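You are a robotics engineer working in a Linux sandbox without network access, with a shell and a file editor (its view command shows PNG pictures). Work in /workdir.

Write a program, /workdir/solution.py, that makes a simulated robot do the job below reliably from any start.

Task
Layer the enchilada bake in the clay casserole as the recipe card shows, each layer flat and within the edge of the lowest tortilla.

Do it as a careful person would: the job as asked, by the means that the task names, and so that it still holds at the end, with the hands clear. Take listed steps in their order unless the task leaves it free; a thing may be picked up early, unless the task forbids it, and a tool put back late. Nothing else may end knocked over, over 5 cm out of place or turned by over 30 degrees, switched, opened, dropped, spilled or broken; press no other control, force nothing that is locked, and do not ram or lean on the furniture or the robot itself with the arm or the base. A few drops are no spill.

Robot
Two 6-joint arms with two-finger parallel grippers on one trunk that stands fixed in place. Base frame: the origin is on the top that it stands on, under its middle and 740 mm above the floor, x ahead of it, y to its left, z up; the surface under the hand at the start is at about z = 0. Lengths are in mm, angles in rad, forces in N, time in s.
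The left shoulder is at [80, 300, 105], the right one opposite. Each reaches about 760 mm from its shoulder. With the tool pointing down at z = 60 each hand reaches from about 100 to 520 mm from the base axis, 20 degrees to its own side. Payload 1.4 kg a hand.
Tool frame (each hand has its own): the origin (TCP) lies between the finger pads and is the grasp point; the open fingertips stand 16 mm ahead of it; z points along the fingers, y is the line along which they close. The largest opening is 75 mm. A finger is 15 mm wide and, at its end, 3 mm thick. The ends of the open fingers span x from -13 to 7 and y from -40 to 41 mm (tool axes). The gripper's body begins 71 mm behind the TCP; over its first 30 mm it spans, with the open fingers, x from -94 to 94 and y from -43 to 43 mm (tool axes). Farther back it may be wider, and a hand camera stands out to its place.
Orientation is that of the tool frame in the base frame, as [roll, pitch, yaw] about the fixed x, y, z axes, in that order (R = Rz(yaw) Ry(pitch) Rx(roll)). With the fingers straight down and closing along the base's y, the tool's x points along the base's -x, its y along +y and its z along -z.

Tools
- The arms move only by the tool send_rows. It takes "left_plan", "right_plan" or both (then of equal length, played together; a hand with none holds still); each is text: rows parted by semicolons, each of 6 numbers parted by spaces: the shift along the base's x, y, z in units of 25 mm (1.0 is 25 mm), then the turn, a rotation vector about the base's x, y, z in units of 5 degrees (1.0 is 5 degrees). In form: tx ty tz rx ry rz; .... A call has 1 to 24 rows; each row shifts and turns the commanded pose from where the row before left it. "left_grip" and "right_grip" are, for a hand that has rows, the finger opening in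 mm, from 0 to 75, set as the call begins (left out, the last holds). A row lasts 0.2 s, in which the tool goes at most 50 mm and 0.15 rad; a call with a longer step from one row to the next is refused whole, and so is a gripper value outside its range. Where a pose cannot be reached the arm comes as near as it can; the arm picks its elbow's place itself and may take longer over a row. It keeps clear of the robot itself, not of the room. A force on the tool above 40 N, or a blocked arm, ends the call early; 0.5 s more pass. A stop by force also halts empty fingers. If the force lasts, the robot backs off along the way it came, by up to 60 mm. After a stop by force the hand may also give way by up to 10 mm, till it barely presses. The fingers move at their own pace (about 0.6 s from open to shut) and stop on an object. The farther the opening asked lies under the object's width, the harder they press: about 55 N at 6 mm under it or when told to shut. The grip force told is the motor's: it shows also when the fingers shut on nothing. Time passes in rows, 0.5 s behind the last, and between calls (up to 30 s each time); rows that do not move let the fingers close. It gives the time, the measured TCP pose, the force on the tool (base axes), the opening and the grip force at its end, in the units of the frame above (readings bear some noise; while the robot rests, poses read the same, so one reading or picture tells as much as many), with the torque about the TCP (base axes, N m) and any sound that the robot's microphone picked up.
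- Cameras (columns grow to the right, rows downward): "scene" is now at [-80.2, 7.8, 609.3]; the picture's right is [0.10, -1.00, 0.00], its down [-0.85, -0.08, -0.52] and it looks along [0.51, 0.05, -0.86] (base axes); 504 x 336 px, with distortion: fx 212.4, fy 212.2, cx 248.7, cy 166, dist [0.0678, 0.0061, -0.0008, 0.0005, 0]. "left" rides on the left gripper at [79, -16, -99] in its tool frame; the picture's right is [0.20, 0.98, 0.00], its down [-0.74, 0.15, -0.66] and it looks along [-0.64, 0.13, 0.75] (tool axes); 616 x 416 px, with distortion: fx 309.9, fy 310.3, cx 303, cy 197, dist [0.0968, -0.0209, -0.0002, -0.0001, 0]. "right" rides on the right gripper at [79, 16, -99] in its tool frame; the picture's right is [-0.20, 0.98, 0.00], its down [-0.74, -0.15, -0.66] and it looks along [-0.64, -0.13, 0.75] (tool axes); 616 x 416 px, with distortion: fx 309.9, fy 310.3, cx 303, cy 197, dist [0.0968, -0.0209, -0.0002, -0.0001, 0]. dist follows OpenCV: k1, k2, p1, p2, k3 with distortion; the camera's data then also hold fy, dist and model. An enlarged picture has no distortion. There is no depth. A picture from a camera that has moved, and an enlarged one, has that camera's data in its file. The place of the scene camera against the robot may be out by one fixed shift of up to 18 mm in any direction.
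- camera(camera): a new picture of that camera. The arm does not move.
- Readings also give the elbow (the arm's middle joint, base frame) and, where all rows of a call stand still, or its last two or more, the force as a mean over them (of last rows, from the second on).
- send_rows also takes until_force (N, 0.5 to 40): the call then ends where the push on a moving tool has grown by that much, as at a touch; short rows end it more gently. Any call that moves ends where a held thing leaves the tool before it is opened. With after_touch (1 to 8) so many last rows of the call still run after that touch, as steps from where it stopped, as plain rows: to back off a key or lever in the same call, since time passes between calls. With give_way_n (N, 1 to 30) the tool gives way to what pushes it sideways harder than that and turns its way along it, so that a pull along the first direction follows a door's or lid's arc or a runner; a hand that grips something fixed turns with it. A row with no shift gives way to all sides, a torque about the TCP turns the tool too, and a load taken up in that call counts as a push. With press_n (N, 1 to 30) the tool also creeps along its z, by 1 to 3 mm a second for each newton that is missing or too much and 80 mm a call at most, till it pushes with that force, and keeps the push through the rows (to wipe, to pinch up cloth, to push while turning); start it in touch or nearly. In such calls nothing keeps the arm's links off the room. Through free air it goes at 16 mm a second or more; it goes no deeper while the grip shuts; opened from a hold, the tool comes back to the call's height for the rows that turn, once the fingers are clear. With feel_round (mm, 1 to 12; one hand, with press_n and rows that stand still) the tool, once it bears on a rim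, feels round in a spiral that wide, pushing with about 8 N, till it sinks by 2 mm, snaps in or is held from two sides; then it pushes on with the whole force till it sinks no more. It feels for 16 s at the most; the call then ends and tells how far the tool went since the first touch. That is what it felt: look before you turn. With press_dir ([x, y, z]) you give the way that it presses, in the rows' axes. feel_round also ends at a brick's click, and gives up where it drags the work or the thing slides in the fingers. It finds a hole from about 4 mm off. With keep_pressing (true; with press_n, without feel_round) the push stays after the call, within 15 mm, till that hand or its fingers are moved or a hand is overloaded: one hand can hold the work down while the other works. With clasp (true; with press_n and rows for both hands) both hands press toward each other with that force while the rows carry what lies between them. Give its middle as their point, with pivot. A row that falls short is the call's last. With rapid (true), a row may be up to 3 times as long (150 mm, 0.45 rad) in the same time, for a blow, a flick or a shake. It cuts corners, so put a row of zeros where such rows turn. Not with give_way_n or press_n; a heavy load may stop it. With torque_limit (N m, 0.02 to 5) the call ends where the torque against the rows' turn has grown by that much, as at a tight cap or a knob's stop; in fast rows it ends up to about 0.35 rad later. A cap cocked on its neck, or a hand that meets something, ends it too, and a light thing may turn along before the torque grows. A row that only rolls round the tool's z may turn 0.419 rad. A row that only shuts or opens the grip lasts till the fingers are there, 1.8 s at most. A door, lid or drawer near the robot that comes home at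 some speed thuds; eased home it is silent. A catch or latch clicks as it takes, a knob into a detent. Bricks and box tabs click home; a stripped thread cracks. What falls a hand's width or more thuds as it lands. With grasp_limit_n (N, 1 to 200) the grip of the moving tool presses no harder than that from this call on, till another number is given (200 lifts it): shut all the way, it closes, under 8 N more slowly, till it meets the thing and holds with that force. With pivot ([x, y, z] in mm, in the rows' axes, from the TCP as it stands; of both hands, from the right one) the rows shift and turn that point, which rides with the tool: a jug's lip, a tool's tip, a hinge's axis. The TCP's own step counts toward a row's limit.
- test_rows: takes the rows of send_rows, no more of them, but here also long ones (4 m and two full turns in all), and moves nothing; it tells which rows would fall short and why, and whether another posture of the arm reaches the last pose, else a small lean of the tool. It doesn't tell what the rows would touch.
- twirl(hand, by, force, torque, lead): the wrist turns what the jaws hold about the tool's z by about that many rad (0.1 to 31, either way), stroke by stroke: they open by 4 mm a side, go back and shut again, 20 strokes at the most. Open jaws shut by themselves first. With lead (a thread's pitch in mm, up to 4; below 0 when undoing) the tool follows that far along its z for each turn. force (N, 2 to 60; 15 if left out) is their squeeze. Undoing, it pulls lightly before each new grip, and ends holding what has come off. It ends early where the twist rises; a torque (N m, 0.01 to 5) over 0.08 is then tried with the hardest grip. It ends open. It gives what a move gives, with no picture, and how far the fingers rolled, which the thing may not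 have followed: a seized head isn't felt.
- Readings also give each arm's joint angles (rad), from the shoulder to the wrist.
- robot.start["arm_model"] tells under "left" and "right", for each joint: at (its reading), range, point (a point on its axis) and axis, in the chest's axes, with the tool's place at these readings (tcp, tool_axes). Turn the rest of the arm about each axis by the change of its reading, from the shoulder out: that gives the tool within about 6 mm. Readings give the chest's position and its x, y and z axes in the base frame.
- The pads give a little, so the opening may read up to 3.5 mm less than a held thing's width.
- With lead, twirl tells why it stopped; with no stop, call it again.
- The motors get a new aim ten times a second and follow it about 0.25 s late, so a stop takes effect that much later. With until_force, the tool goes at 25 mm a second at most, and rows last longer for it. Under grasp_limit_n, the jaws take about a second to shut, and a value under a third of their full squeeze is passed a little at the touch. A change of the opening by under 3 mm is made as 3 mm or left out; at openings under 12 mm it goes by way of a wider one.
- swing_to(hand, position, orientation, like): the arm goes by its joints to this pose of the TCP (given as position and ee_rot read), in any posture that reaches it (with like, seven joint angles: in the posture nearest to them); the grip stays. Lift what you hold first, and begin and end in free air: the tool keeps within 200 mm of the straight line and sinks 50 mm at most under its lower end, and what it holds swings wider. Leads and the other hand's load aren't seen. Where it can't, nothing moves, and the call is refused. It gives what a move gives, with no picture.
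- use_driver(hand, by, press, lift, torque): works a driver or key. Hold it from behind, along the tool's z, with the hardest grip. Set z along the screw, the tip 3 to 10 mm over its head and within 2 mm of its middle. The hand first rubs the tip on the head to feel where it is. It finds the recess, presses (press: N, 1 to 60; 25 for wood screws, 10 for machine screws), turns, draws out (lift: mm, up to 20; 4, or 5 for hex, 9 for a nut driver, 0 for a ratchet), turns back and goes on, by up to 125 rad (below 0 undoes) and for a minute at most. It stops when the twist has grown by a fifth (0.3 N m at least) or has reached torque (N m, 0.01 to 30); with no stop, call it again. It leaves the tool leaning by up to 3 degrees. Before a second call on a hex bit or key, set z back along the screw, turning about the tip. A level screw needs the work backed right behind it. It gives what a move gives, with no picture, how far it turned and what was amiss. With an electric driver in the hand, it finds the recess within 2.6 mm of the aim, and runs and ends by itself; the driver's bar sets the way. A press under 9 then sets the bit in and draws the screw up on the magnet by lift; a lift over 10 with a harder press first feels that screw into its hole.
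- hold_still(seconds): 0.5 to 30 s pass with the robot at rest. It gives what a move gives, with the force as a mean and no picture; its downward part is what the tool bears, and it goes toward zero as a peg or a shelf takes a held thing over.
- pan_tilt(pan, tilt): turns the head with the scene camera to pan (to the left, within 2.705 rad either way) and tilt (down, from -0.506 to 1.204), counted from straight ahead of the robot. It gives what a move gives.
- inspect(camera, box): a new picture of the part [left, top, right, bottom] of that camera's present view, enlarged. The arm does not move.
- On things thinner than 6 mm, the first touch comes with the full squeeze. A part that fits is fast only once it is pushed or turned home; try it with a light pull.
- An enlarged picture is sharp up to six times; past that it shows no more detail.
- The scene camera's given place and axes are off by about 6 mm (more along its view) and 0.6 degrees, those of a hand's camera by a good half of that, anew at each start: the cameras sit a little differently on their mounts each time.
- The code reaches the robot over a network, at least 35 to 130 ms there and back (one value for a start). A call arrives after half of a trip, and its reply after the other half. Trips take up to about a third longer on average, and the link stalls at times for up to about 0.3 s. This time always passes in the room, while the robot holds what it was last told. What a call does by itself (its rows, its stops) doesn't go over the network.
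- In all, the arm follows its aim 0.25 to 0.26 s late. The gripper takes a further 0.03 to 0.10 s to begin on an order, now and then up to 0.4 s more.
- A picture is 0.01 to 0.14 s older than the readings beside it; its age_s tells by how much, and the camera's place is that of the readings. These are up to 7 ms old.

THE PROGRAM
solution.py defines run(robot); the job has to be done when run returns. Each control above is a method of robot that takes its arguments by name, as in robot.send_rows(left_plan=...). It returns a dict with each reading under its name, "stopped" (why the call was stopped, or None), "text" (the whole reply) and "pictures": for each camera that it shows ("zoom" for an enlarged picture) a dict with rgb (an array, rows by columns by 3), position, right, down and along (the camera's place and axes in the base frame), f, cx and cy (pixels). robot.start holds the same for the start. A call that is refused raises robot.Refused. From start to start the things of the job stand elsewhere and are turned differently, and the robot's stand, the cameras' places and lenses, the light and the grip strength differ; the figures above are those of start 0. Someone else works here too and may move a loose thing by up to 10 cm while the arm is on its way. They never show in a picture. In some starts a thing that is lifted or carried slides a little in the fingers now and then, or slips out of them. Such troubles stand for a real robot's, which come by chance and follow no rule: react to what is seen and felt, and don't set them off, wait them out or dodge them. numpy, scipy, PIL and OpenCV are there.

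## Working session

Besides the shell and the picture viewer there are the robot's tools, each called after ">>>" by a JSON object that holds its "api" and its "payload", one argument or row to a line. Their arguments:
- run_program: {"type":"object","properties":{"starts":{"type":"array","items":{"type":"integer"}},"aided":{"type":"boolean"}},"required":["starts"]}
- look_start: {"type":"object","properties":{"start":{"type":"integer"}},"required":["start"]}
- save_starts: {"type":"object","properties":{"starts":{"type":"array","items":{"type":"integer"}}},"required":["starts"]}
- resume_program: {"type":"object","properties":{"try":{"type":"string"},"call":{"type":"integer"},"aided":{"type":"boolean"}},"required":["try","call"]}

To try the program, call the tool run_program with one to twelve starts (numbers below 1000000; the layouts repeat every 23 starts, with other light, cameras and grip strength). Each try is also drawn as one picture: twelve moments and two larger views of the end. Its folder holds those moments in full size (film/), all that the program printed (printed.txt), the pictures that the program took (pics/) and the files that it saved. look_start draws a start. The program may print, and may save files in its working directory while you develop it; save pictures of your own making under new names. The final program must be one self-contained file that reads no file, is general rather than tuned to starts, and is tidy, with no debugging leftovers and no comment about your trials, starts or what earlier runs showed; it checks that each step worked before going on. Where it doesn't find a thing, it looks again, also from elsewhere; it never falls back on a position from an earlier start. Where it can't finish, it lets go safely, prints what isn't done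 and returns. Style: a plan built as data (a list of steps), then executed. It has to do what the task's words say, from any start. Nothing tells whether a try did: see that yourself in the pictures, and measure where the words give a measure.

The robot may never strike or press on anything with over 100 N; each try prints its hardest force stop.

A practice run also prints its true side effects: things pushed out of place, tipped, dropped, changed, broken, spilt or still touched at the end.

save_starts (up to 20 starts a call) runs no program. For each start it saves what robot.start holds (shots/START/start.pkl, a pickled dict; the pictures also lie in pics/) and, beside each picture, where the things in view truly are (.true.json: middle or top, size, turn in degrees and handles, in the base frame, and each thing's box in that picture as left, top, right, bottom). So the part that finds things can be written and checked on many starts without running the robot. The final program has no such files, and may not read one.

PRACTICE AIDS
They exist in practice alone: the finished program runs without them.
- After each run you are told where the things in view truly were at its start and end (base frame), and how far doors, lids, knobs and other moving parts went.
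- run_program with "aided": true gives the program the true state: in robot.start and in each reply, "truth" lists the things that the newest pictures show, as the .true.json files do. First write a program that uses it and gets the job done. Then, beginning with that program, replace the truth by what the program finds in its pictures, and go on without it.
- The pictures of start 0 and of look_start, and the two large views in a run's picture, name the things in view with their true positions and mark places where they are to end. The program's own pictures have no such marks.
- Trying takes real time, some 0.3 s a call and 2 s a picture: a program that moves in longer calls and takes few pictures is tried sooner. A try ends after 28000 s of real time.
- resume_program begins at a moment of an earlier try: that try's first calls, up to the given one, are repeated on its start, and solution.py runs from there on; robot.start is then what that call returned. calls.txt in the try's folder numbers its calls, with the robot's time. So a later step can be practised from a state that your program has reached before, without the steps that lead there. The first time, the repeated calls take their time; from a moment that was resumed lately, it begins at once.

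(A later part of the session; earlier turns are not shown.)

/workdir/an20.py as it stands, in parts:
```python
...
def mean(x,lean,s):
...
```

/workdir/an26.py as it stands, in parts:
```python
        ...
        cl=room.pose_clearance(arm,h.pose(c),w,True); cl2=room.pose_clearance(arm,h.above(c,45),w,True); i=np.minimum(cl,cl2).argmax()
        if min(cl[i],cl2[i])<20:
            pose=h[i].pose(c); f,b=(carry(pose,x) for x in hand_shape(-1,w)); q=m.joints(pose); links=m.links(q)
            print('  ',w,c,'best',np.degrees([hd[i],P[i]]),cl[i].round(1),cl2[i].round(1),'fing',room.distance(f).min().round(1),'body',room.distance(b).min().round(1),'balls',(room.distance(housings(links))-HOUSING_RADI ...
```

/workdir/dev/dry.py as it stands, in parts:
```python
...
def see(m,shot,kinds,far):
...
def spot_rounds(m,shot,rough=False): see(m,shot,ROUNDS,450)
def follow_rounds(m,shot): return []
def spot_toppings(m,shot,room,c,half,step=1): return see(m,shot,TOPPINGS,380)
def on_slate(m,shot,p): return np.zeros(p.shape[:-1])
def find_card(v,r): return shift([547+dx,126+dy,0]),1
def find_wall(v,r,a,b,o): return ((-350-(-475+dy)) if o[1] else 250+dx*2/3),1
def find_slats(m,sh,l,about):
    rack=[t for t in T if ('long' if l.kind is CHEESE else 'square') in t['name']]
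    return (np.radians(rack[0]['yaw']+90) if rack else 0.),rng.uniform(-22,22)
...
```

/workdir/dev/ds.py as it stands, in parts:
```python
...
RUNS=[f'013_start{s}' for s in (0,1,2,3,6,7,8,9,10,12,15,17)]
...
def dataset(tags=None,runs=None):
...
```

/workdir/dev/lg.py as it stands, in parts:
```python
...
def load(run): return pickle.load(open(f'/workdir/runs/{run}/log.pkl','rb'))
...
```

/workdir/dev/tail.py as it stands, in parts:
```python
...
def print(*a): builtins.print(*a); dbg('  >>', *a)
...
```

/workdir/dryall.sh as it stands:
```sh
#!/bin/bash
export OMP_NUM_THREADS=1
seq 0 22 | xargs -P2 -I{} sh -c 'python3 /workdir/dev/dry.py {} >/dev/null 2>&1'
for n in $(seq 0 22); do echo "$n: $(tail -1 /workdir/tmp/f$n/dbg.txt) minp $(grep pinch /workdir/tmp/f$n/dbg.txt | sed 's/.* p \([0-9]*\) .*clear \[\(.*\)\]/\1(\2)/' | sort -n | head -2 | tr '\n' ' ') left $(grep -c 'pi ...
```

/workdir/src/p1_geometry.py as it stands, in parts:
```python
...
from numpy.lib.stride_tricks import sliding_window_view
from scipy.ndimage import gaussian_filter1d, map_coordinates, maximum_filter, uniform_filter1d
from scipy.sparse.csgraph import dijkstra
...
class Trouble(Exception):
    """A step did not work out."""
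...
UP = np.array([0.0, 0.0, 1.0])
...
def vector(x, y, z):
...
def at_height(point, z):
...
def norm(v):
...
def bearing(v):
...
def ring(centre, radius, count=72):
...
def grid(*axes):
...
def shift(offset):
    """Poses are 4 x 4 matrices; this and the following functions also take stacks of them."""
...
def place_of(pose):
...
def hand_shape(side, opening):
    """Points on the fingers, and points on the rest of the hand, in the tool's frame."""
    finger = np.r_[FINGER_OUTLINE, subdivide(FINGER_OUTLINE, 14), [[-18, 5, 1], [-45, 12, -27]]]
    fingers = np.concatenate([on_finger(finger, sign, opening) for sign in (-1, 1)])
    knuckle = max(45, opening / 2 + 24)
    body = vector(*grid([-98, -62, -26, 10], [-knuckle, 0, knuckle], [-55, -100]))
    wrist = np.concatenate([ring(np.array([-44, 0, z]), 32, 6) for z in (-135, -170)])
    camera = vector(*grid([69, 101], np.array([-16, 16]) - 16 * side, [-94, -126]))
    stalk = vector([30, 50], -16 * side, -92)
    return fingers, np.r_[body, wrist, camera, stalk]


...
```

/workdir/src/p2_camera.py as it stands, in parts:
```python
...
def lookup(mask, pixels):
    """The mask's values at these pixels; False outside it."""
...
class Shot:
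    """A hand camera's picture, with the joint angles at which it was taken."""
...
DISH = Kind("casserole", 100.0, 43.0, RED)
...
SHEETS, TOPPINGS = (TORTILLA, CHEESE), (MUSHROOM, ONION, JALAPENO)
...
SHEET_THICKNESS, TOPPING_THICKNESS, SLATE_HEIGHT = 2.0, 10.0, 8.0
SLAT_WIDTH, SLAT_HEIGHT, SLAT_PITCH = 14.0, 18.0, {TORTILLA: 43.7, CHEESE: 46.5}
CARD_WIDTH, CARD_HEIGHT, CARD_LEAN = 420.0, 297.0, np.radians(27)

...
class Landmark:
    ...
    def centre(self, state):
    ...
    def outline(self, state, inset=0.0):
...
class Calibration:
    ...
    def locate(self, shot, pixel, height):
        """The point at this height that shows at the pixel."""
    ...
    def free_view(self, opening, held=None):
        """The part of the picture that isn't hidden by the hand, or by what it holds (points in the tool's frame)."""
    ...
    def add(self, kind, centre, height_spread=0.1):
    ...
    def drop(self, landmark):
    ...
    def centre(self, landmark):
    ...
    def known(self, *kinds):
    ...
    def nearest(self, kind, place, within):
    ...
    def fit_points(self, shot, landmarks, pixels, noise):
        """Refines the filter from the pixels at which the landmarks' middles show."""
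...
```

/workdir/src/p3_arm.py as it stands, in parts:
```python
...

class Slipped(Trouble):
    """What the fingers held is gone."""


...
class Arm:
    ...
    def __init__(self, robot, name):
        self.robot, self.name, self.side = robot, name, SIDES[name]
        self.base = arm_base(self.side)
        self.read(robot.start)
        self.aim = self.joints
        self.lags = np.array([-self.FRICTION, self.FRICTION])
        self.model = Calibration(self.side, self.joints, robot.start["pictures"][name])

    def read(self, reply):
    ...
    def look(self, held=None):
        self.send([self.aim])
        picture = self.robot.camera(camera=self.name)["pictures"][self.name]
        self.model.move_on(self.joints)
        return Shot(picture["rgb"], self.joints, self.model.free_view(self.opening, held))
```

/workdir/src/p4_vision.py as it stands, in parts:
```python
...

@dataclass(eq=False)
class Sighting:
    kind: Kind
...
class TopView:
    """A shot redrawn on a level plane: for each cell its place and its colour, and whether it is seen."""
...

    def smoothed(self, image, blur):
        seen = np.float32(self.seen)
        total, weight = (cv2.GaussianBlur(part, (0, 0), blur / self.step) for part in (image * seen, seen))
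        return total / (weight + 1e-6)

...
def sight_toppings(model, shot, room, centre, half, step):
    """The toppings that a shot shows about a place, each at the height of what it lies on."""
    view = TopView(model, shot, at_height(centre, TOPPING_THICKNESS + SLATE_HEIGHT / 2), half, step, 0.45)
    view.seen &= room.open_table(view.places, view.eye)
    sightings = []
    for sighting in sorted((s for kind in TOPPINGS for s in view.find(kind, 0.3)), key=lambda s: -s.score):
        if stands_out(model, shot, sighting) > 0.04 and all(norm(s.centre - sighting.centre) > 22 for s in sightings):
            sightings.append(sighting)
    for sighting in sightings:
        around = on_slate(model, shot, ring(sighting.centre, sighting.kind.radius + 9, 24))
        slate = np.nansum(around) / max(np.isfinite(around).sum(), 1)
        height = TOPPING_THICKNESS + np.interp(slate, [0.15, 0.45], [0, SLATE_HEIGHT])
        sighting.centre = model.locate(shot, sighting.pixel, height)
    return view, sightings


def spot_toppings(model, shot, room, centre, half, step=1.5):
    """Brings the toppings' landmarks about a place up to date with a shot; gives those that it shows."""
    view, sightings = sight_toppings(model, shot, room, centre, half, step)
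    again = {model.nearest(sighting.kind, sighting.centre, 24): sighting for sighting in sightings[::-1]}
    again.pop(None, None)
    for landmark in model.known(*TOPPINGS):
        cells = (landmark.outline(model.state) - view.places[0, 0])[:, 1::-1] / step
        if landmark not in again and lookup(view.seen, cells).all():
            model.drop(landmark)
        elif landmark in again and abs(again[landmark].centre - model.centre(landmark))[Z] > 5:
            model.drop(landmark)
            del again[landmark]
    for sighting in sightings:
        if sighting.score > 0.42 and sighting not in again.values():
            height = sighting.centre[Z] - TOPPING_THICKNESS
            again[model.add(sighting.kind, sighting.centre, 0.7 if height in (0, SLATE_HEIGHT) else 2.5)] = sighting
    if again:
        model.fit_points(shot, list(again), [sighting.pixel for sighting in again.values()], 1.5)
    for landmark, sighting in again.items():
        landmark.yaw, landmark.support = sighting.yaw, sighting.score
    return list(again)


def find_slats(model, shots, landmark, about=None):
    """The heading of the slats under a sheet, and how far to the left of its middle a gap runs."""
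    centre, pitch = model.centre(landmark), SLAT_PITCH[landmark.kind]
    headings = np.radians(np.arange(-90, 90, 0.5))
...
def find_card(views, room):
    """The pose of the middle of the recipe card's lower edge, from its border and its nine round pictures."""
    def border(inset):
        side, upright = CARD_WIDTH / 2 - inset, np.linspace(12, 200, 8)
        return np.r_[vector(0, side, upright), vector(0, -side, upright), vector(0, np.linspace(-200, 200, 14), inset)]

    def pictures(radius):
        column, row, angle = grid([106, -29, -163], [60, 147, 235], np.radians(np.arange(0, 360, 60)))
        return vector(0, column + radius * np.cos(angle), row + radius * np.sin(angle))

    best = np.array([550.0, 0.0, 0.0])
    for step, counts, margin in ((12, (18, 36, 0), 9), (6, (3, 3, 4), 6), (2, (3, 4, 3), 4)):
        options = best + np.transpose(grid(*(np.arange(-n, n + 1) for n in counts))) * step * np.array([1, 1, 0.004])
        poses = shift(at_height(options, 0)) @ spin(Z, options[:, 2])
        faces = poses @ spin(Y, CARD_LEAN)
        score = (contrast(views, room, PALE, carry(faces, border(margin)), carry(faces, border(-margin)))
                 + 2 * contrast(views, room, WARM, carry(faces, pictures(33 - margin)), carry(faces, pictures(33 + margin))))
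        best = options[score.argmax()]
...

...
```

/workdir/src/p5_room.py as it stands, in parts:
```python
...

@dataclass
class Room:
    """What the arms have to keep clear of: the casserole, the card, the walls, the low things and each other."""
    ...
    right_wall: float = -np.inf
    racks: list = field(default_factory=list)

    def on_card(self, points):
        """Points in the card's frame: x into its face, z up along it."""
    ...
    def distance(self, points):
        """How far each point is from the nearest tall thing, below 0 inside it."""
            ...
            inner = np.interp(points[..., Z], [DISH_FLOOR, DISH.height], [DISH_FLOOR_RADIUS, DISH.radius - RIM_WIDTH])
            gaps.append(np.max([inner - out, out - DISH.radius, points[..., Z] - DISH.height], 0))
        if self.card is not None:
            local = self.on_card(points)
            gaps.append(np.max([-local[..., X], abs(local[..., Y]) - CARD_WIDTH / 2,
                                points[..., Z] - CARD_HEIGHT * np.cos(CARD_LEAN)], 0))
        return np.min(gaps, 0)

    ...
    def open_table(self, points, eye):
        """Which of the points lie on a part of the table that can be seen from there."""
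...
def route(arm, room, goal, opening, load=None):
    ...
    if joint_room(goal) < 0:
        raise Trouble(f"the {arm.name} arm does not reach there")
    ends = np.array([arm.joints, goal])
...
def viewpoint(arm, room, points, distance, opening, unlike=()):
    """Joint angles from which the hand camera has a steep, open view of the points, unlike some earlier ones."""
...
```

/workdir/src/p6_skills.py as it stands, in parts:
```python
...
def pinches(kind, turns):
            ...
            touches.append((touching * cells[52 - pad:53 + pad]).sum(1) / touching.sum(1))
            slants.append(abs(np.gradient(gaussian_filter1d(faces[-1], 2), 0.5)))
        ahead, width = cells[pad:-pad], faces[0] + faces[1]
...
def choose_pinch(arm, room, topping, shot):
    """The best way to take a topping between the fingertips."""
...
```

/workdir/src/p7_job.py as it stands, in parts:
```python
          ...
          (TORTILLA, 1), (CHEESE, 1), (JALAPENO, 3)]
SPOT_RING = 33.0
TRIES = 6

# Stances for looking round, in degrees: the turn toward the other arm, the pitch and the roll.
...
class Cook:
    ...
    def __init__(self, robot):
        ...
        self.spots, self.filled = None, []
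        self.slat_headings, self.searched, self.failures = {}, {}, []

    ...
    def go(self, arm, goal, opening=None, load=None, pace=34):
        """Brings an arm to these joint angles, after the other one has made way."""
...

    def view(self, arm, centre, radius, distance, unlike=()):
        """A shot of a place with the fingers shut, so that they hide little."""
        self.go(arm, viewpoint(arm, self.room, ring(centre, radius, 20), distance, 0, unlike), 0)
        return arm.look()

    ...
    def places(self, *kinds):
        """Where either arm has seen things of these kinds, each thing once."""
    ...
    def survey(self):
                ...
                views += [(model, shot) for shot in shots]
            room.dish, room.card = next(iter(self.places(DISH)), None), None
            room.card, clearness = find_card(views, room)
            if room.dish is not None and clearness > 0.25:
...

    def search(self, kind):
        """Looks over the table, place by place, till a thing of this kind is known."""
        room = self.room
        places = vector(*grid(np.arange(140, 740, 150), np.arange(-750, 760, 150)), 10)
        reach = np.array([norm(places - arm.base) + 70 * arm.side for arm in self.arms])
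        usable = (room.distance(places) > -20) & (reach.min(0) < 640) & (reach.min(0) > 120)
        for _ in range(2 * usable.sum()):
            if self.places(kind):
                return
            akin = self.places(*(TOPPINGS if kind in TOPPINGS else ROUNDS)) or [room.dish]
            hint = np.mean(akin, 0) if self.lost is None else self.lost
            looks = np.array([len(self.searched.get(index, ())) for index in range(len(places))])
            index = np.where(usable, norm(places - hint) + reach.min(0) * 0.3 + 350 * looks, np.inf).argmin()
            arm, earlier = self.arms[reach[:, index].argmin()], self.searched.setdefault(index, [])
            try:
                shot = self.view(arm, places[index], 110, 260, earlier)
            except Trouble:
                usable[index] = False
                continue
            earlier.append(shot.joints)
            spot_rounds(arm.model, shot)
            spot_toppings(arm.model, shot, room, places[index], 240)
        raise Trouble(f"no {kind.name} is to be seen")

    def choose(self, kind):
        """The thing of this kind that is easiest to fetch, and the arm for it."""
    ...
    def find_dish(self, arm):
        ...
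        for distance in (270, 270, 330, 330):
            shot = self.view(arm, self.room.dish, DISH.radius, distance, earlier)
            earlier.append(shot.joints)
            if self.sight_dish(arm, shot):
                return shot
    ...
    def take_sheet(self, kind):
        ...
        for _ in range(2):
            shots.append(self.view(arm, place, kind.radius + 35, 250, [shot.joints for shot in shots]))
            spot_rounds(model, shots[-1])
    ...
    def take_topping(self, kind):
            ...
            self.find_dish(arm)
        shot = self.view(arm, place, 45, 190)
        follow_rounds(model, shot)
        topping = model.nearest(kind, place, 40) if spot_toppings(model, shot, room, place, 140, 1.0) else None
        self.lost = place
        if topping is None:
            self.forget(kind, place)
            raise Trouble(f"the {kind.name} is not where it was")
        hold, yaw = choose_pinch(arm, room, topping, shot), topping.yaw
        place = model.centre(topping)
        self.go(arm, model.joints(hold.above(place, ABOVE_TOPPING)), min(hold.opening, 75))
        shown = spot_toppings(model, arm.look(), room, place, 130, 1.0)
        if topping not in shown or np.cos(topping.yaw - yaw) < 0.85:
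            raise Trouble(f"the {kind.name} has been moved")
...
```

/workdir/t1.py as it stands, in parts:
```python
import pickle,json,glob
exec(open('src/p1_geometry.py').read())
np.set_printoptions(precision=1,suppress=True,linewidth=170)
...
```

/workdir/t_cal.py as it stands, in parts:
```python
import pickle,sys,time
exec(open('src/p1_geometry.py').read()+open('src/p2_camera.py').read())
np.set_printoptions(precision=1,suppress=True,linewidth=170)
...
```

View /workdir/tmp/m.png

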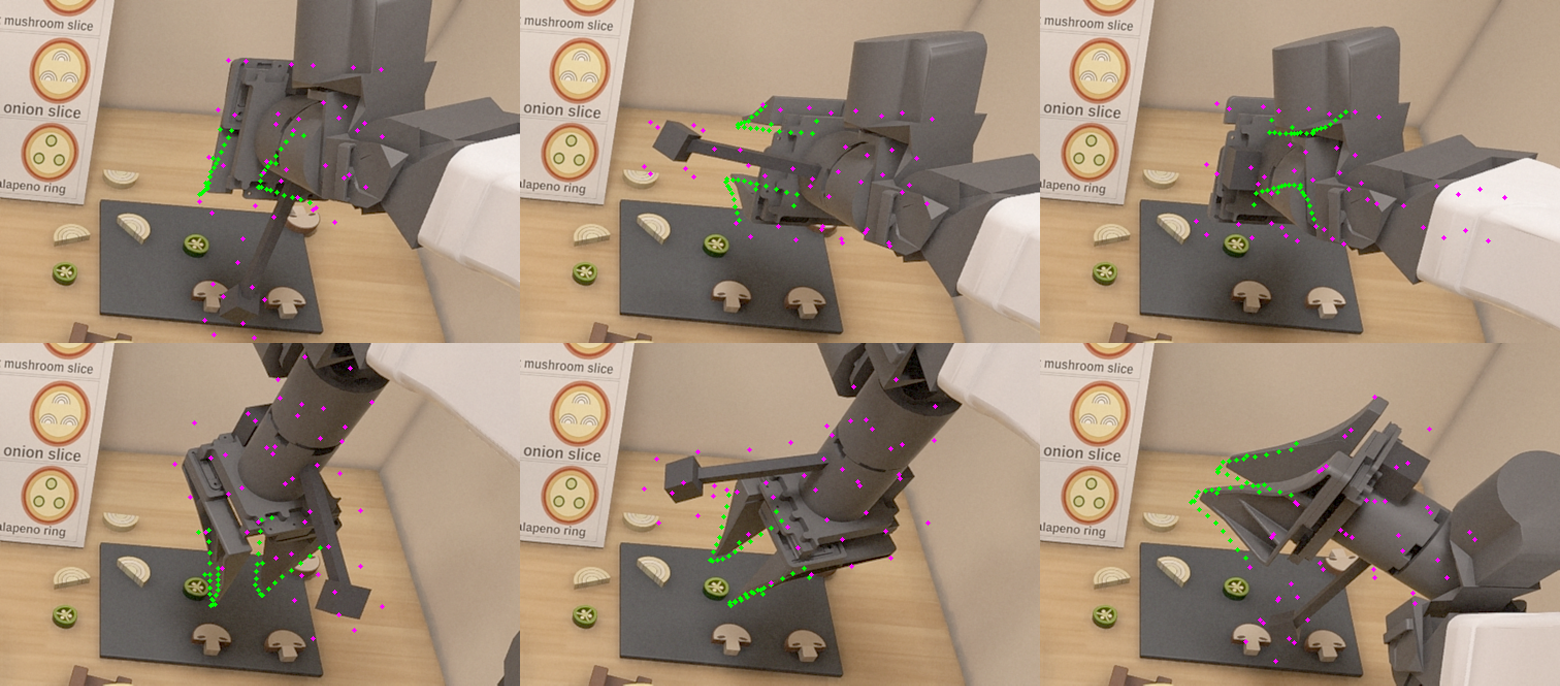

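```bash
cd /workdir && python3 - <<'EOF'
import sys; sys.path.insert(0,'dev'); from sub import sub
s=open('src/p1_geometry.py').read()
a=s.index("    knuckle = max(45"); b=s.index("HOUSING_RADII")
s=s[:a]+'''    plate = np.r_[vector(*grid(np.linspace(-96, 10, 6), [-44, 44], [-58, -80])),
                  vector(*grid([-96, 10], [-15, 15], [-58, -92]))]
    wrist = np.concatenate([ring(np.array([-44, 0, z]), 31, 8) for z in (-105, -135, -170)])
    camera = np.array([[90, 0, -92], [104, 0, -109], [88, 0, -124], [72, 0, -106]])
    camera = np.r_[camera + [0, 12, 0], camera - [0, 12, 0], [[20, 0, -115], [50, 0, -110]]] - [0, 17 * side, 0]
    return fingers, np.r_[plate, wrist, camera]


'''+s[b:]
s=s.replace("[[-18, 5, 1], [-45, 12, -27]]]","[[-18, 5, 1], [-45, 12, -27], [-70, 13, -44]]]")
open('src/p1_geometry.py','w').write(s)
sub('p5_room.py',('''            gaps.append(np.max([-local[..., X], abs(local[..., Y]) - CARD_WIDTH / 2,
                                points[..., Z] - CARD_HEIGHT * np.cos(CARD_LEAN)], 0))
''','''            before, past = -local[..., X], abs(local[..., Y]) - CARD_WIDTH / 2
            over = points[..., Z] - CARD_HEIGHT * np.cos(CARD_LEAN)
            gaps += [outside(abs(before + 8) - 8, past, over), outside(before, past + CARD_OVERHANG, over)]
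'''),
('''@dataclass
class Room:''','''def outside(*beyond):
    """The distance from a box, given how far a point lies beyond each of its sides; below 0 inside."""
    return np.sqrt((np.maximum(beyond, 0)**2).sum(0)) + np.minimum(np.max(beyond, 0), 0)


@dataclass
class Room:'''),
("gaps.append(np.max([inner - out, out - DISH.radius, points[..., Z] - DISH.height], 0))","gaps.append(outside(np.maximum(inner - out, out - DISH.radius), points[..., Z] - DISH.height))"))
sub('p2_camera.py',("CARD_WIDTH, CARD_HEIGHT, CARD_LEAN = 420.0, 297.0, np.radians(27)","CARD_WIDTH, CARD_HEIGHT, CARD_OVERHANG, CARD_LEAN = 420.0, 297.0, 35.0, np.radians(27)"))
EOF
sed -i 's/547+dx/545+dx/' an26.py dev/dry.py; sed -i 's/cl2\[i\])<20/cl2[i])<25/' an26.py; python3 an26.py | grep best;  (python3 an19.py 0 > tmp/a0.txt 2>&1 & python3 an19.py 1 > tmp/a1.txt 2>&1; wait); cat tmp/a0.txt tmp/a1.txt | cut -c1-250
```

```text
   60 [ 702. -115.   10.] best [35. 42.] 11.2 10.1 fing 18.1 body 11.8 balls [184. 191. 198.  85.  50.  43.] low 11.5 0.54
   40 [ 702. -115.   10.] best [35. 42.] 11.2 10.1 fing 23.8 body 11.8 balls [184. 191. 198.  85.  50.  43.] low 11.5 0.54
   60 [ 694. -117.   10.] best [35. 43.] 13.9 10.5 fing 24.8 body 18.1 balls [183. 191. 204.  89.  51.  43.] low 13.9 0.63
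   40 [ 694. -117.   10.] best [35. 43.] 13.9 10.5 fing 30.6 body 18.1 balls [183. 191. 204.  89.  51.  43.] low 13.9 0.63
   60 [ 609. -460.   10.] best [42.5 42. ] 11.5 10.1 fing 24.9 body 19.5 balls [170. 232. 137.  58.  55.  72.] low 11.5 0.84
   40 [ 609. -460.   10.] best [42.5 42. ] 11.5 10.1 fing 32.3 body 19.5 balls [170. 232. 137.  58.  55.  72.] low 11.5 0.84
   60 [ 613. -111.   10.] best [75. 42.] 11.5 19.7 fing 13.2 body 12.3 balls [167. 175. 205. 119.  90.  76.] low 11.5 0.77
   40 [ 613. -111.   10.] best [75. 42.] 11.5 19.7 fing 16.4 body 12.3 balls [167. 175. 205. 119.  90.  76.] low 11.5 0.77
   60 [ 620. -205.   10.] best [72.5 40. ] 6.8 14.0 fing 8.0 body 7.6 balls [222. 226. 206. 108.  87.  72.] low 6.8 0.76
   40 [ 620. -205.   10.] best [72.5 40. ] 6.8 14.0 fing 9.3 body 7.6 balls [222. 226. 206. 108.  87.  72.] low 6.8 0.76
0 l: ca[3,1] to[1,0] to[-1,1] to[-2,-2] r: ch[-2,0] ch[0,0] ch[1,-2] 
    card [560. 132.] 0.5 0.58 walls -470.0 0.64 740.0 0.6 t 6.1 0.9
    9 ch[0,0] ch[-1,-1] ch[-1,-2] ca[-2,-1] to[0,4] on[-2,0,0] on[-2,1,0] ja[-2,-1,0] on[-2,0,0] mu[-1,2,-1] ja[-3,4,0] mu[0,1,0] mu[0,0,0] ja[-2,1,0] t 27
2 l: to[-6,1] to[-8,-6] to[-3,-3] ca[4,-1] r: ch[-6,0] ch[-2,0] ch[2,-1] 
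    card [556. 132.] 2.8 0.43 walls -473.0 0.61 731.0 0.57 t 5.1 0.8
    9 ch[1,0] ch[-1,0] ch[-2,-1] ca[-5,-1] on[0,1,0] mu[-4,1,0] ja[-3,2,0] ja[0,2,-1] ja[-1,4,0] mu[-1,1,0] on[1,3,0] on[-32,106,8] mu[1,4,0] t 27
6 l: to[1,-5] to[1,-2] to[3,-4] ca[-3,-1] r: ch[1,1] ch[0,-1] ch[0,-3] 
    card [544. 152.] 2.3 0.66 walls -467.0 0.7 740.0 0.66 t 6.1 0.9
    9 ch[0,1] ch[1,0] ch[1,-1] ca[1,-2] on[0,-2,0] ja[0,-1,0] ja[0,-1,0] mu[0,-1,0] on[-1,-1,0] mu[-1,1,0] mu[1,1,0] ja[-2,0,0] on[1,0,0] t 28
8 l: to[-1,-4] to[0,-4] to[-1,-2] ca[-2,-3] r: ch[1,3] ch[-7,4] ch[8,1] 
    card [564.  14.] -2.3 0.42 walls -572.0 0.43 737.0 0.52 t 6.1 0.9
    10 ch[0,3] ch[-1,3] ch[0,2] ca[2,1] to[6,4] on[-183,485,0] on[-181,531,0] on[-268,492,0] mu[0,2,0] on[-2,0,0] ja[0,1,-3] on[-1,2,0] mu[0,0,0] ja[-1,0,-1] ja[-3,0,0] t 30
10 l: to[-6,-4] to[0,-4] to[-4,2] ca[7,1] r: ch[-2,-3] ch[-12,-1] ch[7,-5] ca[22,-13] 
    card [552.  54.] 1.8 0.43 walls -593.0 0.33 740.0 0.47 t 5.8 1.0
    10 ch[-5,-10] ch[-3,-10] ca[-12,-10] ch[-7,-11] to[-14,-5] mu[-10,-6,0] ja[-7,-6,0] on[-6,-5,0] ja[-9,-6,0] on[84,88,0] on[-8,-7,0] mu[-6,-7,0] on[-4,-6,0] mu[-4,-3,0] ja[-3,-7,0] t 29
15 l: ca[1,0] to[1,-1] to[2,-3] to[1,-1] r: ch[1,-1] ch[4,-3] ch[7,-6] 
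    card [554. 120.] 0.9 0.55 walls -473.0 0.66 740.0 0.57 t 6.0 0.8
    8 ch[1,-1] ch[0,-2] ch[-2,-3] ca[-7,-2] mu[-8,0,3] on[2,4,0] mu[3,3,0] ja[-3,0,0] ja[2,3,-1] on[0,1,0] on[2,1,4] ja[-1,0,0] t 23
1 l: to[-2,0] to[-2,-4] to[1,-2] ca[6,-1] r: ch[2,-1] ch[3,1] ch[3,-2] ca[1,-2] 
    card [554.  40.] 2.3 0.63 walls -569.0 0.61 749.0 0.61 t 5.7 0.9
    8 ch[1,-3] ch[4,-1] ch[-1,-4] ca[-7,-3] mu[-3,2,0] on[0,3,0] ja[2,3,0] on[2,-1,0] ja[4,3,0] ja[1,2,-3] mu[1,-1,0] mu[4,1,0] t 28
3 l: to[-2,1] to[0,3] to[-2,3] r: ch[7,-1] ch[15,-1] ca[-8,6] to[-20,9] 
    card [ 498. -186.] 3.2 0.65 walls -788.0 0.25 707.0 0.46 t 4.6 0.8
    8 ch[1,7] ch[3,8] ca[-3,9] to[-4,10] ch[5,8] to[-6,12] on[16,856,-8] on[3,12,0] on[2,10,0] mu[1,12,0] mu[-2,15,0] mu[4,14,0] ja[-2,11,0] ja[-10,18,4] t 27
7 l: to[1,-7] to[4,-5] to[1,-2] ca[-6,-1] r: ch[-2,2] ch[3,0] ch[6,-3] 
    card [556. 138.] 0.9 0.58 walls -473.0 0.57 737.0 0.62 t 6.0 0.9
    8 ch[1,1] ch[1,0] ch[-1,-1] ca[-3,-1] to[-1,2] on[-3,0,0] on[-2,2,0] ja[-5,1,0] ja[-3,4,0] mu[-1,1,0] mu[0,1,0] ja[-1,1,0] on[0,2,-6] t 26
9 l: ca[4,0] to[-2,1] to[0,-1] to[-3,-3] r: ch[-2,-1] ch[0,-2] ch[1,-4] 
    card [556. 148.] 2.3 0.55 walls -470.0 0.67 734.0 0.66 t 6.1 0.9
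    9 ch[-1,0] ch[-1,-1] ch[-2,-2] ca[-4,-2] on[-3,-1,0] mu[-2,1,0] mu[-2,1,0] mu[-6,2,0] on[-4,2,0] ja[-2,-1,0] ja[-4,3,0] on[-2,3,0] ja[-1,3,0] t 10
12 l: to[2,-3] to[0,-5] to[0,-2] ca[-4,-2] r: ch[1,6] ch[-1,8] ch[3,5] ca[5,2] 
    card [548.  24.] 0.0 0.58 walls -563.0 0.61 740.0 0.58 t 6.0 0.8
    9 ch[3,6] ch[3,8] ch[2,5] ca[0,5] to[0,10] on[2,7,0] ja[-2,8,1] on[2,7,-5] ja[0,9,0] ja[1,6,0] on[1,7,0] mu[1,13,0] mu[2,10,0] mu[1,8,0] t 30
17 l: to[5,1] to[13,0] ca[-7,2] to[9,-6] r: ch[2,2] ch[2,1] ch[1,0] 
    card [542. 116.] -2.8 0.5 walls -470.0 0.7 746.0 0.59 t 5.6 0.9
    9 ch[0,3] ch[2,2] ch[3,1] ca[4,0] mu[4,1,0] on[3,-2,0] ja[-1,-1,0] on[2,0,0] on[1,0,0] ja[1,0,0] mu[3,1,0] ja[1,-1,0] mu[3,0,0] t 26
```

```bash
cd /workdir && cat > an28.py <<'EOF'
import sys; sys.path.insert(0,'/workdir/dev')
from ds import *
import copy
from scipy.optimize import minimize
TR={2:(544.5,126,0),6:(542.6,153,3),10:(539.5,44,0),12:(544.5,26,0),15:(544.5,126,0)}
def border(inset,W=420):
    side, upright = W / 2 - inset, np.linspace(12, 200, 8)
    return np.r_[vector(0, side, upright), vector(0, -side, upright), vector(0, np.linspace(-200, 200, 14), inset)]
for run in RUNS:
    n=int(run[9:]); V=[(copy.copy(m),sh,x) for r,m,sh,x,T in dataset(runs=[run])]
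    T=pickle.load(open('tmp/cal13.pkl','rb'))[run][2]
    room=Room([],at_height(np.array([t for t in T if 'cass' in t['name']][0]['centre']),43))
    out=[]
    for sel in (lambda x:x['tag']=='survey',lambda x:True,lambda x:x['tag'] in('scan','close')):
        P,sc=find_card([(m,sh) for m,sh,x in V if sel(x)],room); out.append(f'{place_of(P)[:2]} {np.degrees(bearing(P[:3,0])):.1f} {sc:.2f}')
    print(n,TR.get(n),*out,sep=' | ')
EOF
python3 an28.py
```

```text
0 | None | [554. 132.] -0.5 0.67 | [552. 132.] -0.5 0.73 | [552. 130.] 0.0 0.45
1 | None | [548.  38.] 0.9 0.66 | [548.  36.] 0.5 0.78 | [548.  36.] 0.5 0.53
2 | (544.5, 126, 0) | [548. 126.] 0.0 0.66 | [548. 126.] 0.0 0.77 | [546. 126.] -0.5 0.45
3 | None | [ 506. -206.] -0.9 0.68 | [ 504. -206.] -0.9 0.75 | [ 500. -206.] -0.5 0.28
6 | (542.6, 153, 3) | [546. 156.] 3.2 0.68 | [546. 154.] 2.3 0.80 | [546. 154.] 2.3 0.51
7 | None | [556. 150.] 0.0 0.68 | [556. 150.] -0.5 0.79 | [552. 148.] -0.5 0.32
8 | None | [546.  28.] 0.0 0.66 | [548.  28.] -0.5 0.81 | [546.  26.] 0.0 0.47
9 | None | [550. 148.] 1.4 0.53 | [548. 150.] 1.4 0.66 | [548. 150.] 1.4 0.35
10 | (539.5, 44, 0) | [544.  46.] -0.5 0.65 | [544.  46.] -0.5 0.78 | [542.  44.] -0.9 0.54
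12 | (544.5, 26, 0) | [548.  28.] -0.5 0.66 | [548.  28.] -0.9 0.76 | [546.  26.] 0.0 0.54
15 | (544.5, 126, 0) | [548. 128.] -0.5 0.64 | [548. 128.] -0.5 0.82 | [546. 126.] 0.0 0.54
17 | None | [548. 128.] -0.5 0.67 | [548. 128.] -0.9 0.80 | [546. 126.] 0.0 0.53
```

```bash
cd /workdir && python3 - <<'EOF'
import sys; sys.path.insert(0,'dev'); from sub import sub
sub('p4_vision.py',
('''    def smoothed(self''','''    def shows_well(self, points, margin=22):
        """Which of the points are seen from near and from above, with all that lies round them."""
        rays = self.eye - self.places
        well = np.uint8(self.seen & (norm(rays) < 380) & (rays[..., Z] > 0.6 * norm(rays)))
        disc = cv2.getStructuringElement(cv2.MORPH_ELLIPSE, (2 * int(margin / self.step) + 1,) * 2)
        well = cv2.erode(well, disc, borderType=cv2.BORDER_CONSTANT, borderValue=0)
        return lookup(well > 0, (points - self.places[0, 0])[..., 1::-1] / self.step)

    def smoothed(self'''),
('''    for landmark in model.known(*TOPPINGS):
        cells = (landmark.outline(model.state) - view.places[0, 0])[:, 1::-1] / step
        if landmark not in again and lookup(view.seen, cells).all():
''','''    room.looks += view.shows_well(TABLE)
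    for landmark in model.known(*TOPPINGS):
        if landmark not in again and view.shows_well(model.centre(landmark)):
'''),
('''    best = np.array([550.0, 0.0, 0.0])
    for step, counts, margin in ((12, (18, 36, 0), 9), (6, (3, 3, 4), 6), (2, (3, 4, 3), 4)):
''','''    best, sweeps = np.array([550.0, 0.0, 0.0]), [(12, (18, 36, 0), 9), (6, (3, 3, 4), 6), (2, (3, 4, 3), 4)]
    if room.card is not None:
        best, sweeps = at_height(place_of(room.card), bearing(room.card[:3, X])), sweeps[1:]
    room = replace(room, card=None)
    for step, counts, margin in sweeps:
'''),
('''@dataclass(eq=False)
class Sighting:''','''TABLE = vector(np.arange(60, 760, 20)[:, None], np.arange(-860, 861, 20), TOPPING_THICKNESS)


@dataclass(eq=False)
class Sighting:'''))
sub('p5_room.py',('''    racks: list = field(default_factory=list)
''','''    racks: list = field(default_factory=list)
    looks: np.ndarray = field(default_factory=lambda: np.zeros(TABLE.shape[:2]))
'''))
s=open('src/p7_job.py').read()
a=s.index("    def search(self, kind):"); b=s.index("    def choose(self, kind):")
s=s[:a]+'''    def search(self, kind):
        """Looks over the least seen parts of the table till a thing of this kind is known."""
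        room = self.room
        reach = np.array([norm(TABLE - arm.base) + 30 * arm.side for arm in self.arms])
        likely = room.open_table(TABLE, TABLE + 200 * UP) & (room.distance(TABLE) > 15) & (reach.min(0) > 200)
        likely = likely * np.interp(reach.min(0), [620, 700], [1, 0])
        for _ in range(24):
            if self.places(kind):
                return
            hint = self.lost if self.lost is not None else np.mean([*self.places(*TOPPINGS), SEARCH_FIRST], 0)
            need = likely * 0.15**room.looks * np.exp(-norm(TABLE - hint) / 130)
            cell = np.unravel_index((need * gaussian_filter(need, 3)).argmax(), need.shape)
            arm, near = self.arms[reach[:, cell[0], cell[1]].argmin()], norm(TABLE - TABLE[cell]) < 110
            points = TABLE[near & (need > 0.15 * need[cell])]
            room.looks += 0.5 * (norm(TABLE - TABLE[cell]) < 50)
            with suppress(NoRoom):
                shot = self.view(arm, np.r_[points, ring(TABLE[cell], 25, 8)], 240, arm.shots[-3:])
                spot_rounds(arm.model, shot)
                spot_toppings(arm.model, shot, room, TABLE[cell], 240)
        raise Trouble(f"no {kind.name} is to be seen")

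'''+s[b:]
open('src/p7_job.py','w').write(s)
sub('p7_job.py',
('''    def view(self, arm, centre, radius, distance, unlike=()):
        """A shot of a place with the fingers shut, so that they hide little."""
        self.go(arm, viewpoint(arm, self.room, ring(centre, radius, 20), distance, 0, unlike), 0)
''','''    def view(self, arm, points, distance, unlike=()):
        """A shot of some points, unlike some earlier shots, with the fingers shut so that they hide little."""
        self.go(arm, viewpoint(arm, self.room, points, distance, 0, [shot.joints for shot in unlike]), 0)
'''),
("self.slat_headings, self.searched, self.failures = {}, {}, []","self.slat_headings, self.failures = {}, []"),
('''            shot = self.view(arm, self.room.dish, DISH.radius, distance, earlier)
            earlier.append(shot.joints)
''','''            shot = self.view(arm, ring(self.room.dish, DISH.radius, 20), distance, earlier)
            earlier.append(shot)
'''),
("self.view(arm, place, kind.radius + 35, 250, [shot.joints for shot in shots])","self.view(arm, ring(place, kind.radius + 35, 20), 250, shots)"),
("self.view(arm, place, 45, 190)","self.view(arm, ring(place, 45, 12), 190)"),
("        hold, yaw = choose_pinch(","        if room.distance(place) < 150:\n            room.card = find_card([(model, shot) for shot in arm.shots], room)[0]\n        hold, yaw = choose_pinch("),
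("SPOT_RING = 33.0\n","SPOT_RING = 33.0\nSEARCH_FIRST = np.array([460.0, -300.0, 0.0])\n"),
("            room.dish, room.card = next(iter(self.places(DISH)), None), None\n","            room.dish, room.card = next(iter(self.places(DISH)), None), None\n"))
sub('p3_arm.py',('''        return Shot(picture["rgb"], self.joints, self.model.free_view(self.opening, held))''',
'''        self.shots = self.shots[-39:] + [Shot(picture["rgb"], self.joints, self.model.free_view(self.opening, held))]
        return self.shots[-1]'''),
("        self.aim = self.joints\n        self.lags","        self.aim, self.shots = self.joints, []\n        self.lags"),
('''class Slipped(Trouble):''','''class NoRoom(Trouble):
    """A move can't be planned."""


class Slipped(Trouble):'''))
s=open('src/p5_room.py').read().replace("raise Trouble(","raise NoRoom("); open('src/p5_room.py','w').write(s)
s=open('src/p6_skills.py').read().replace("raise Trouble(","raise NoRoom(").replace("except Trouble","except NoRoom"); open('src/p6_skills.py','w').write(s)
sub('p1_geometry.py',("import gaussian_filter1d,","import gaussian_filter,"))
sub('p6_skills.py',("gaussian_filter1d(","gaussian_filter("))
sub('/workdir/dev/dry.py',
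("def spot_toppings(m,shot,room,c,half,step=1): return see(m,shot,TOPPINGS,380)",
'''def spot_toppings(m,shot,room,c,half,step=1):
    v=TopView(m,shot,at_height(c,14),half,4,.45); v.seen&=room.open_table(v.places,v.eye); room.looks+=v.shows_well(TABLE); out=[]
    for k,p,y in W:
        if k in TOPPINGS and lookup(v.seen,(ring(p,k.radius,12)-v.places[0,0])[:,1::-1]/4).mean()>.8:
            l=m.nearest(k,p,5) or m.add(k,p); l.yaw,l.support=y,1; out.append(l)
    return out'''),
("def find_card(v,r): return shift([545+dx,126+dy,0]),1","def find_card(v,r): return shift([*{0:(550,130),1:(546,36),3:(502,-206),6:(544,154),7:(554,149),9:(547,150),10:(541,44)}.get(n%23,(545+dx,126+dy)),0]),1"))
EOF
./dryall.sh
```

```text
0: end 513.3999999999887 calls 363 pics 80 cpu 10 minp 48(21) 48(21)  left 0
      2   >> layer 6, onion slice 3 of 3: the onion slice has been moved
      1   >> layer 6, onion slice 3 of 3: there is no room to take the onion slice
      1   >> layer 6, onion slice 3 of 3: the onion slice has been moved
      1   >> layer 6, onion slice 3 of 3: there is no room to take the onion slice
      1   >> layer 6, onion slice 3 of 3: the onion slice has been moved
1: end 305.1999999999935 calls 199 pics 50 cpu 6 minp 48(26) 48(26)  left 0
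      5   >> layer 3, mushroom slice 2 of 3: the mushroom slice has been moved
      1   >> layer 3, mushroom slice 2 of 3: the left camera can't get a view
      1   >> Not done: layer 3, mushroom slice 2 of 3; layer 3, mushroom slice 3 of 3; check layer 3; layer 4, tortilla 1 of 1; 
2: end 258.3999999999952 calls 184 pics 47 cpu 6 minp 52(25) 52(25)  left 0
      3   >> layer 3, mushroom slice 2 of 3: the mushroom slice has been moved
      1   >> layer 3, mushroom slice 2 of 3: the left camera can't get a view
      1   >> layer 3, mushroom slice 2 of 3: the mushroom slice has been moved
      1   >> layer 3, mushroom slice 2 of 3: the left camera can't get a view
      1   >> Not done: layer 3, mushroom slice 2 of 3; layer 3, mushroom slice 3 of 3; check layer 3; layer 4, tortilla 1 of 1; 
3: end 365.1999999999919 calls 248 pics 61 cpu 8 minp 52(34) 52(34)  left 0
      5   >> layer 3, mushroom slice 3 of 3: the mushroom slice has been moved
      1   >> layer 3, mushroom slice 3 of 3: the left camera can't get a view
      1   >> Not done: layer 3, mushroom slice 3 of 3; check layer 3; layer 4, tortilla 1 of 1; check layer 4; layer 5, cheese s
4: end 785.600000000036 calls 547 pics 118 cpu 19 minp 42(12) 42(12)  left 1
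      2   >> layer 9, jalapeno ring 3 of 3: the jalapeno ring has been moved
      1   >> layer 9, jalapeno ring 3 of 3: the jalapeno ring is not where it was
      1   >> layer 9, jalapeno ring 3 of 3: the jalapeno ring has been moved
      1   >> layer 9, jalapeno ring 3 of 3: the jalapeno ring is not where it was
      1   >> layer 9, jalapeno ring 3 of 3: the jalapeno ring has been moved
5: end 517.7999999999894 calls 364 pics 82 cpu 13 minp 52(26) 52(26)  left 0
      4   >> layer 6, onion slice 3 of 3: the onion slice has been moved
      1   >> layer 6, onion slice 3 of 3: the left camera can't get a view
      1   >> layer 6, onion slice 3 of 3: the onion slice has been moved
      1   >> Not done: layer 6, onion slice 3 of 3; check layer 6; layer 7, tortilla 1 of 1; check layer 7; layer 8, cheese slic
6: end 701.2000000000198 calls 508 pics 108 cpu 17 minp 60(40) 68(21)  left 0
7: end 478.99999999998954 calls 343 pics 79 cpu 11 minp 48(25) 48(25)  left 0
      3   >> layer 6, onion slice 2 of 3: the onion slice has been moved
      1   >> layer 6, onion slice 2 of 3: the left camera can't get a view
      1   >> layer 6, onion slice 2 of 3: the onion slice has been moved
      1   >> layer 6, onion slice 2 of 3: the left camera can't get a view
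      1   >> Not done: layer 6, onion slice 2 of 3; layer 6, onion slice 3 of 3; check layer 6; layer 7, tortilla 1 of 1; check 
8: end 701.6000000000206 calls 496 pics 103 cpu 18 minp 60(27) 60(34)  left 0
9: end 287.7999999999946 calls 211 pics 51 cpu 6 minp 45(19) 45(19)  left 0
      2   >> layer 3, mushroom slice 3 of 3: the mushroom slice has been moved
      1   >> layer 3, mushroom slice 3 of 3: the left camera can't get a view
      1   >> layer 3, mushroom slice 3 of 3: the mushroom slice has been moved
      1   >> layer 3, mushroom slice 3 of 3: the left camera can't get a view
      1   >> layer 3, mushroom slice 3 of 3: the mushroom slice has been moved
10: end 721.2000000000234 calls 497 pics 105 cpu 18 minp 56(25) 64(33)  left 1
11: end 792.0000000000354 calls 572 pics 127 cpu 19 minp 68(28) 72(27)  left 1
      1   >> layer 3, mushroom slice 3 of 3: the left camera can't get a view
12: end 838.2000000000442 calls 600 pics 135 cpu 22 minp 56(22) 56(22)  left 1
      1   >> layer 9, jalapeno ring 3 of 3: no jalapeno ring is to be seen
13: end 826.400000000043 calls 558 pics 124 cpu 19 minp 52(31) 52(31)  left 0
      1   >> layer 6, onion slice 3 of 3: the onion slice is not where it was
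      3   >> layer 9, jalapeno ring 3 of 3: the jalapeno ring has been moved
      1   >> layer 9, jalapeno ring 3 of 3: the left camera can't get a view
      1   >> layer 9, jalapeno ring 3 of 3: the jalapeno ring has been moved
      1   >> layer 9, jalapeno ring 3 of 3: the left camera can't get a view
14: end 591.2000000000027 calls 401 pics 89 cpu 14 minp 42(8) 42(8)  left 0
      2   >> layer 6, onion slice 3 of 3: the onion slice has been moved
      1   >> layer 6, onion slice 3 of 3: the onion slice is not where it was
      1   >> layer 6, onion slice 3 of 3: the onion slice has been moved
      1   >> layer 6, onion slice 3 of 3: the onion slice is not where it was
      1   >> layer 6, onion slice 3 of 3: the onion slice has been moved
15: end 217.7999999999968 calls 156 pics 41 cpu 4 minp 52(24) 52(24)  left 0
      3   >> layer 3, mushroom slice 1 of 3: the mushroom slice has been moved
      1   >> layer 3, mushroom slice 1 of 3: the left camera can't get a view
      1   >> layer 3, mushroom slice 1 of 3: the mushroom slice has been moved
      1   >> layer 3, mushroom slice 1 of 3: the left camera can't get a view
      1   >> Not done: layer 3, mushroom slice 1 of 3; layer 3, mushroom slice 2 of 3; layer 3, mushroom slice 3 of 3; check lay
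16: end 293.7999999999941 calls 210 pics 52 cpu 6 minp 50(21) 50(21)  left 0
      2   >> layer 3, mushroom slice 3 of 3: the mushroom slice has been moved
      1   >> layer 3, mushroom slice 3 of 3: the left camera can't get a view
      1   >> layer 3, mushroom slice 3 of 3: the mushroom slice has been moved
      1   >> layer 3, mushroom slice 3 of 3: the left camera can't get a view
      1   >> layer 3, mushroom slice 3 of 3: the mushroom slice has been moved
17: end 701.6000000000208 calls 497 pics 107 cpu 15 minp 52(30) 52(30)  left 0
      3   >> layer 9, jalapeno ring 3 of 3: the jalapeno ring has been moved
      1   >> layer 9, jalapeno ring 3 of 3: the left camera can't get a view
      1   >> layer 9, jalapeno ring 3 of 3: the jalapeno ring has been moved
      1   >> layer 9, jalapeno ring 3 of 3: the left camera can't get a view
      1   >> Not done: layer 9, jalapeno ring 3 of 3; check layer 9; take the hands away
18: end 759.4000000000286 calls 537 pics 116 cpu 15 minp 60(28) 60(32)  left 1
19: end 745.8000000000278 calls 524 pics 113 cpu 17 minp 56(28) 56(38)  left 0
20: end 351.59999999999224 calls 238 pics 56 cpu 7 minp 52(29) 52(29)  left 0
      1   >> layer 3, mushroom slice 2 of 3: the mushroom slice has been moved
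      4   >> layer 3, mushroom slice 3 of 3: the mushroom slice has been moved
      1   >> layer 3, mushroom slice 3 of 3: the left camera can't get a view
      1   >> layer 3, mushroom slice 3 of 3: the mushroom slice has been moved
      1   >> Not done: layer 3, mushroom slice 3 of 3; check layer 3; layer 4, tortilla 1 of 1; check layer 4; layer 5, cheese s
21: end 827.8000000000442 calls 563 pics 122 cpu 17 minp 48(22) 48(22)  left 1
      1   >> layer 9, jalapeno ring 2 of 3: the jalapeno ring has been moved
      2   >> layer 9, jalapeno ring 3 of 3: the jalapeno ring has been moved
      1   >> layer 9, jalapeno ring 3 of 3: the jalapeno ring is not where it was
      1   >> layer 9, jalapeno ring 3 of 3: the jalapeno ring has been moved
      1   >> layer 9, jalapeno ring 3 of 3: the jalapeno ring is not where it was
22: end 737.2000000000271 calls 516 pics 110 cpu 17 minp 56(26) 60(33)  left 1
```

```bash
cd /workdir && python3 - <<'EOF'
import sys; sys.path.insert(0,'dev'); from sub import sub
s=open('src/p4_vision.py').read()
a=s.index("def spot_toppings("); b=s.index("def find_slats(")
s=s[:a]+'''def spot_toppings(model, shot, room, centre, half, step=1.5):
    """Brings the toppings' landmarks about a place up to date with a shot."""
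    view, sightings = sight_toppings(model, shot, room, centre, half, step)
    room.looks += view.shows_well(TABLE)
    seen = {}
    for landmark in model.known(*TOPPINGS):
        place, doubted = model.centre(landmark), view.shows_well(model.centre(landmark))
        same = [s for s in sightings if s.kind is landmark.kind and norm(model.locate(shot, s.pixel, place[Z]) - place) < 22
                and not (doubted and abs(s.centre[Z] - place[Z]) > 5)]
        if same:
            seen[landmark] = same[0]
            sightings.remove(same[0])
        elif doubted:
            model.drop(landmark)
    for sighting in sightings:
        ray = view.eye - sighting.centre
        if sighting.score > 0.42 and ray[Z] > 0.45 * norm(ray):
            level_known = sighting.centre[Z] - TOPPING_THICKNESS in (0, SLATE_HEIGHT)
            seen[model.add(sighting.kind, sighting.centre, 0.7 if level_known else 2.5)] = sighting
    if seen:
        model.fit_points(shot, list(seen), [sighting.pixel for sighting in seen.values()], 1.5)
    for landmark, sighting in seen.items():
        landmark.yaw, landmark.support = sighting.yaw, sighting.score


'''+s[b:]
open('src/p4_vision.py','w').write(s)
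sub('p4_vision.py',("SLATE_HEIGHT / 2), half, step, 0.45)","SLATE_HEIGHT / 2), half, step, 0.3)"),
("        sighting.centre = model.locate(shot, sighting.pixel, height)\n","        sighting.centre = at_height(model.locate(shot, sighting.pixel, height), height)\n"))
sub('p7_job.py',
("        topping = model.nearest(kind, place, 40) if spot_toppings(model, shot, room, place, 140, 1.0) else None\n        self.lost = place\n",
 "        spot_toppings(model, shot, room, place, 140, 1.0)\n        topping, self.lost = model.nearest(kind, place, 40), place\n"),
('''        shown = spot_toppings(model, arm.look(), room, place, 130, 1.0)
        if topping not in shown or''','''        spot_toppings(model, arm.look(), room, place, 130, 1.0)
        if topping not in model.landmarks or'''),
("0.15**room.looks * np.exp(-norm(TABLE - hint) / 130)","0.04**room.looks * np.exp(-norm(TABLE - hint) / 200)"),
("np.interp(reach.min(0), [620, 700], [1, 0])","np.interp(reach.min(0), [620, 700], [1, 0]) * np.interp(TABLE[..., X], [100, 350], [0.1, 1])"))
sub('/workdir/dev/dry.py',("half,4,.45)","half,4,.3)"),(".mean()>.8:",".mean()>.8 and (v.eye-p)[2]>.45*norm(v.eye-p):"))
EOF
./dryall.sh
```

```text
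0: end 681.0000000000168 calls 497 pics 105 cpu 14 minp 48(21) 64(31)  left 0
1: end 727.6000000000253 calls 502 pics 104 cpu 17 minp 48(26) 56(37)  left 0
2: end 711.8000000000224 calls 511 pics 107 cpu 16 minp 46(22) 48(26)  left 1
3: end 816.4000000000382 calls 570 pics 122 cpu 20 minp 42(9) 52(34)  left 0
4: end 730.8000000000253 calls 519 pics 109 cpu 18 minp 42(12) 56(25)  left 1
5: end 703.0000000000209 calls 498 pics 103 cpu 14 minp 52(26) 64(29)  left 0
6: end 691.0000000000186 calls 502 pics 106 cpu 14 minp 60(40) 68(21)  left 0
7: end 725.6000000000245 calls 519 pics 109 cpu 16 minp 44(15) 48(25)  left 1
8: end 696.6000000000199 calls 495 pics 103 cpu 17 minp 60(27) 60(34)  left 0
9: end 702.0000000000205 calls 502 pics 103 cpu 15 minp 45(19) 48(25)  left 1
10: end 733.400000000025 calls 504 pics 107 cpu 17 minp 56(25) 64(33)  left 1
11: end 737.2000000000255 calls 537 pics 117 cpu 15 minp 72(27) 72(27)  left 2
12: end 753.000000000029 calls 539 pics 115 cpu 17 minp 56(22) 56(22)  left 1
13: end 720.4000000000236 calls 505 pics 107 cpu 14 minp 52(31) 56(35)  left 1
14: end 705.2000000000204 calls 496 pics 103 cpu 13 minp 42(8) 64(33)  left 0
15: end 744.4000000000264 calls 540 pics 116 cpu 15 minp 52(24) 60(31)  left 1
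16: end 684.0000000000175 calls 499 pics 104 cpu 12 minp 50(21) 60(38)  left 0
17: end 689.0000000000181 calls 492 pics 102 cpu 13 minp 52(30) 60(42)  left 0
18: end 731.6000000000237 calls 516 pics 109 cpu 14 minp 60(28) 60(32)  left 1
19: end 718.0000000000235 calls 510 pics 109 cpu 15 minp 56(28) 56(38)  left 0
20: end 701.4000000000204 calls 504 pics 106 cpu 13 minp 52(29) 52(30)  left 1
21: end 725.6000000000249 calls 509 pics 106 cpu 16 minp 48(22) 56(38)  left 1
22: end 716.0000000000238 calls 499 pics 104 cpu 15 minp 56(26) 60(33)  left 1
```

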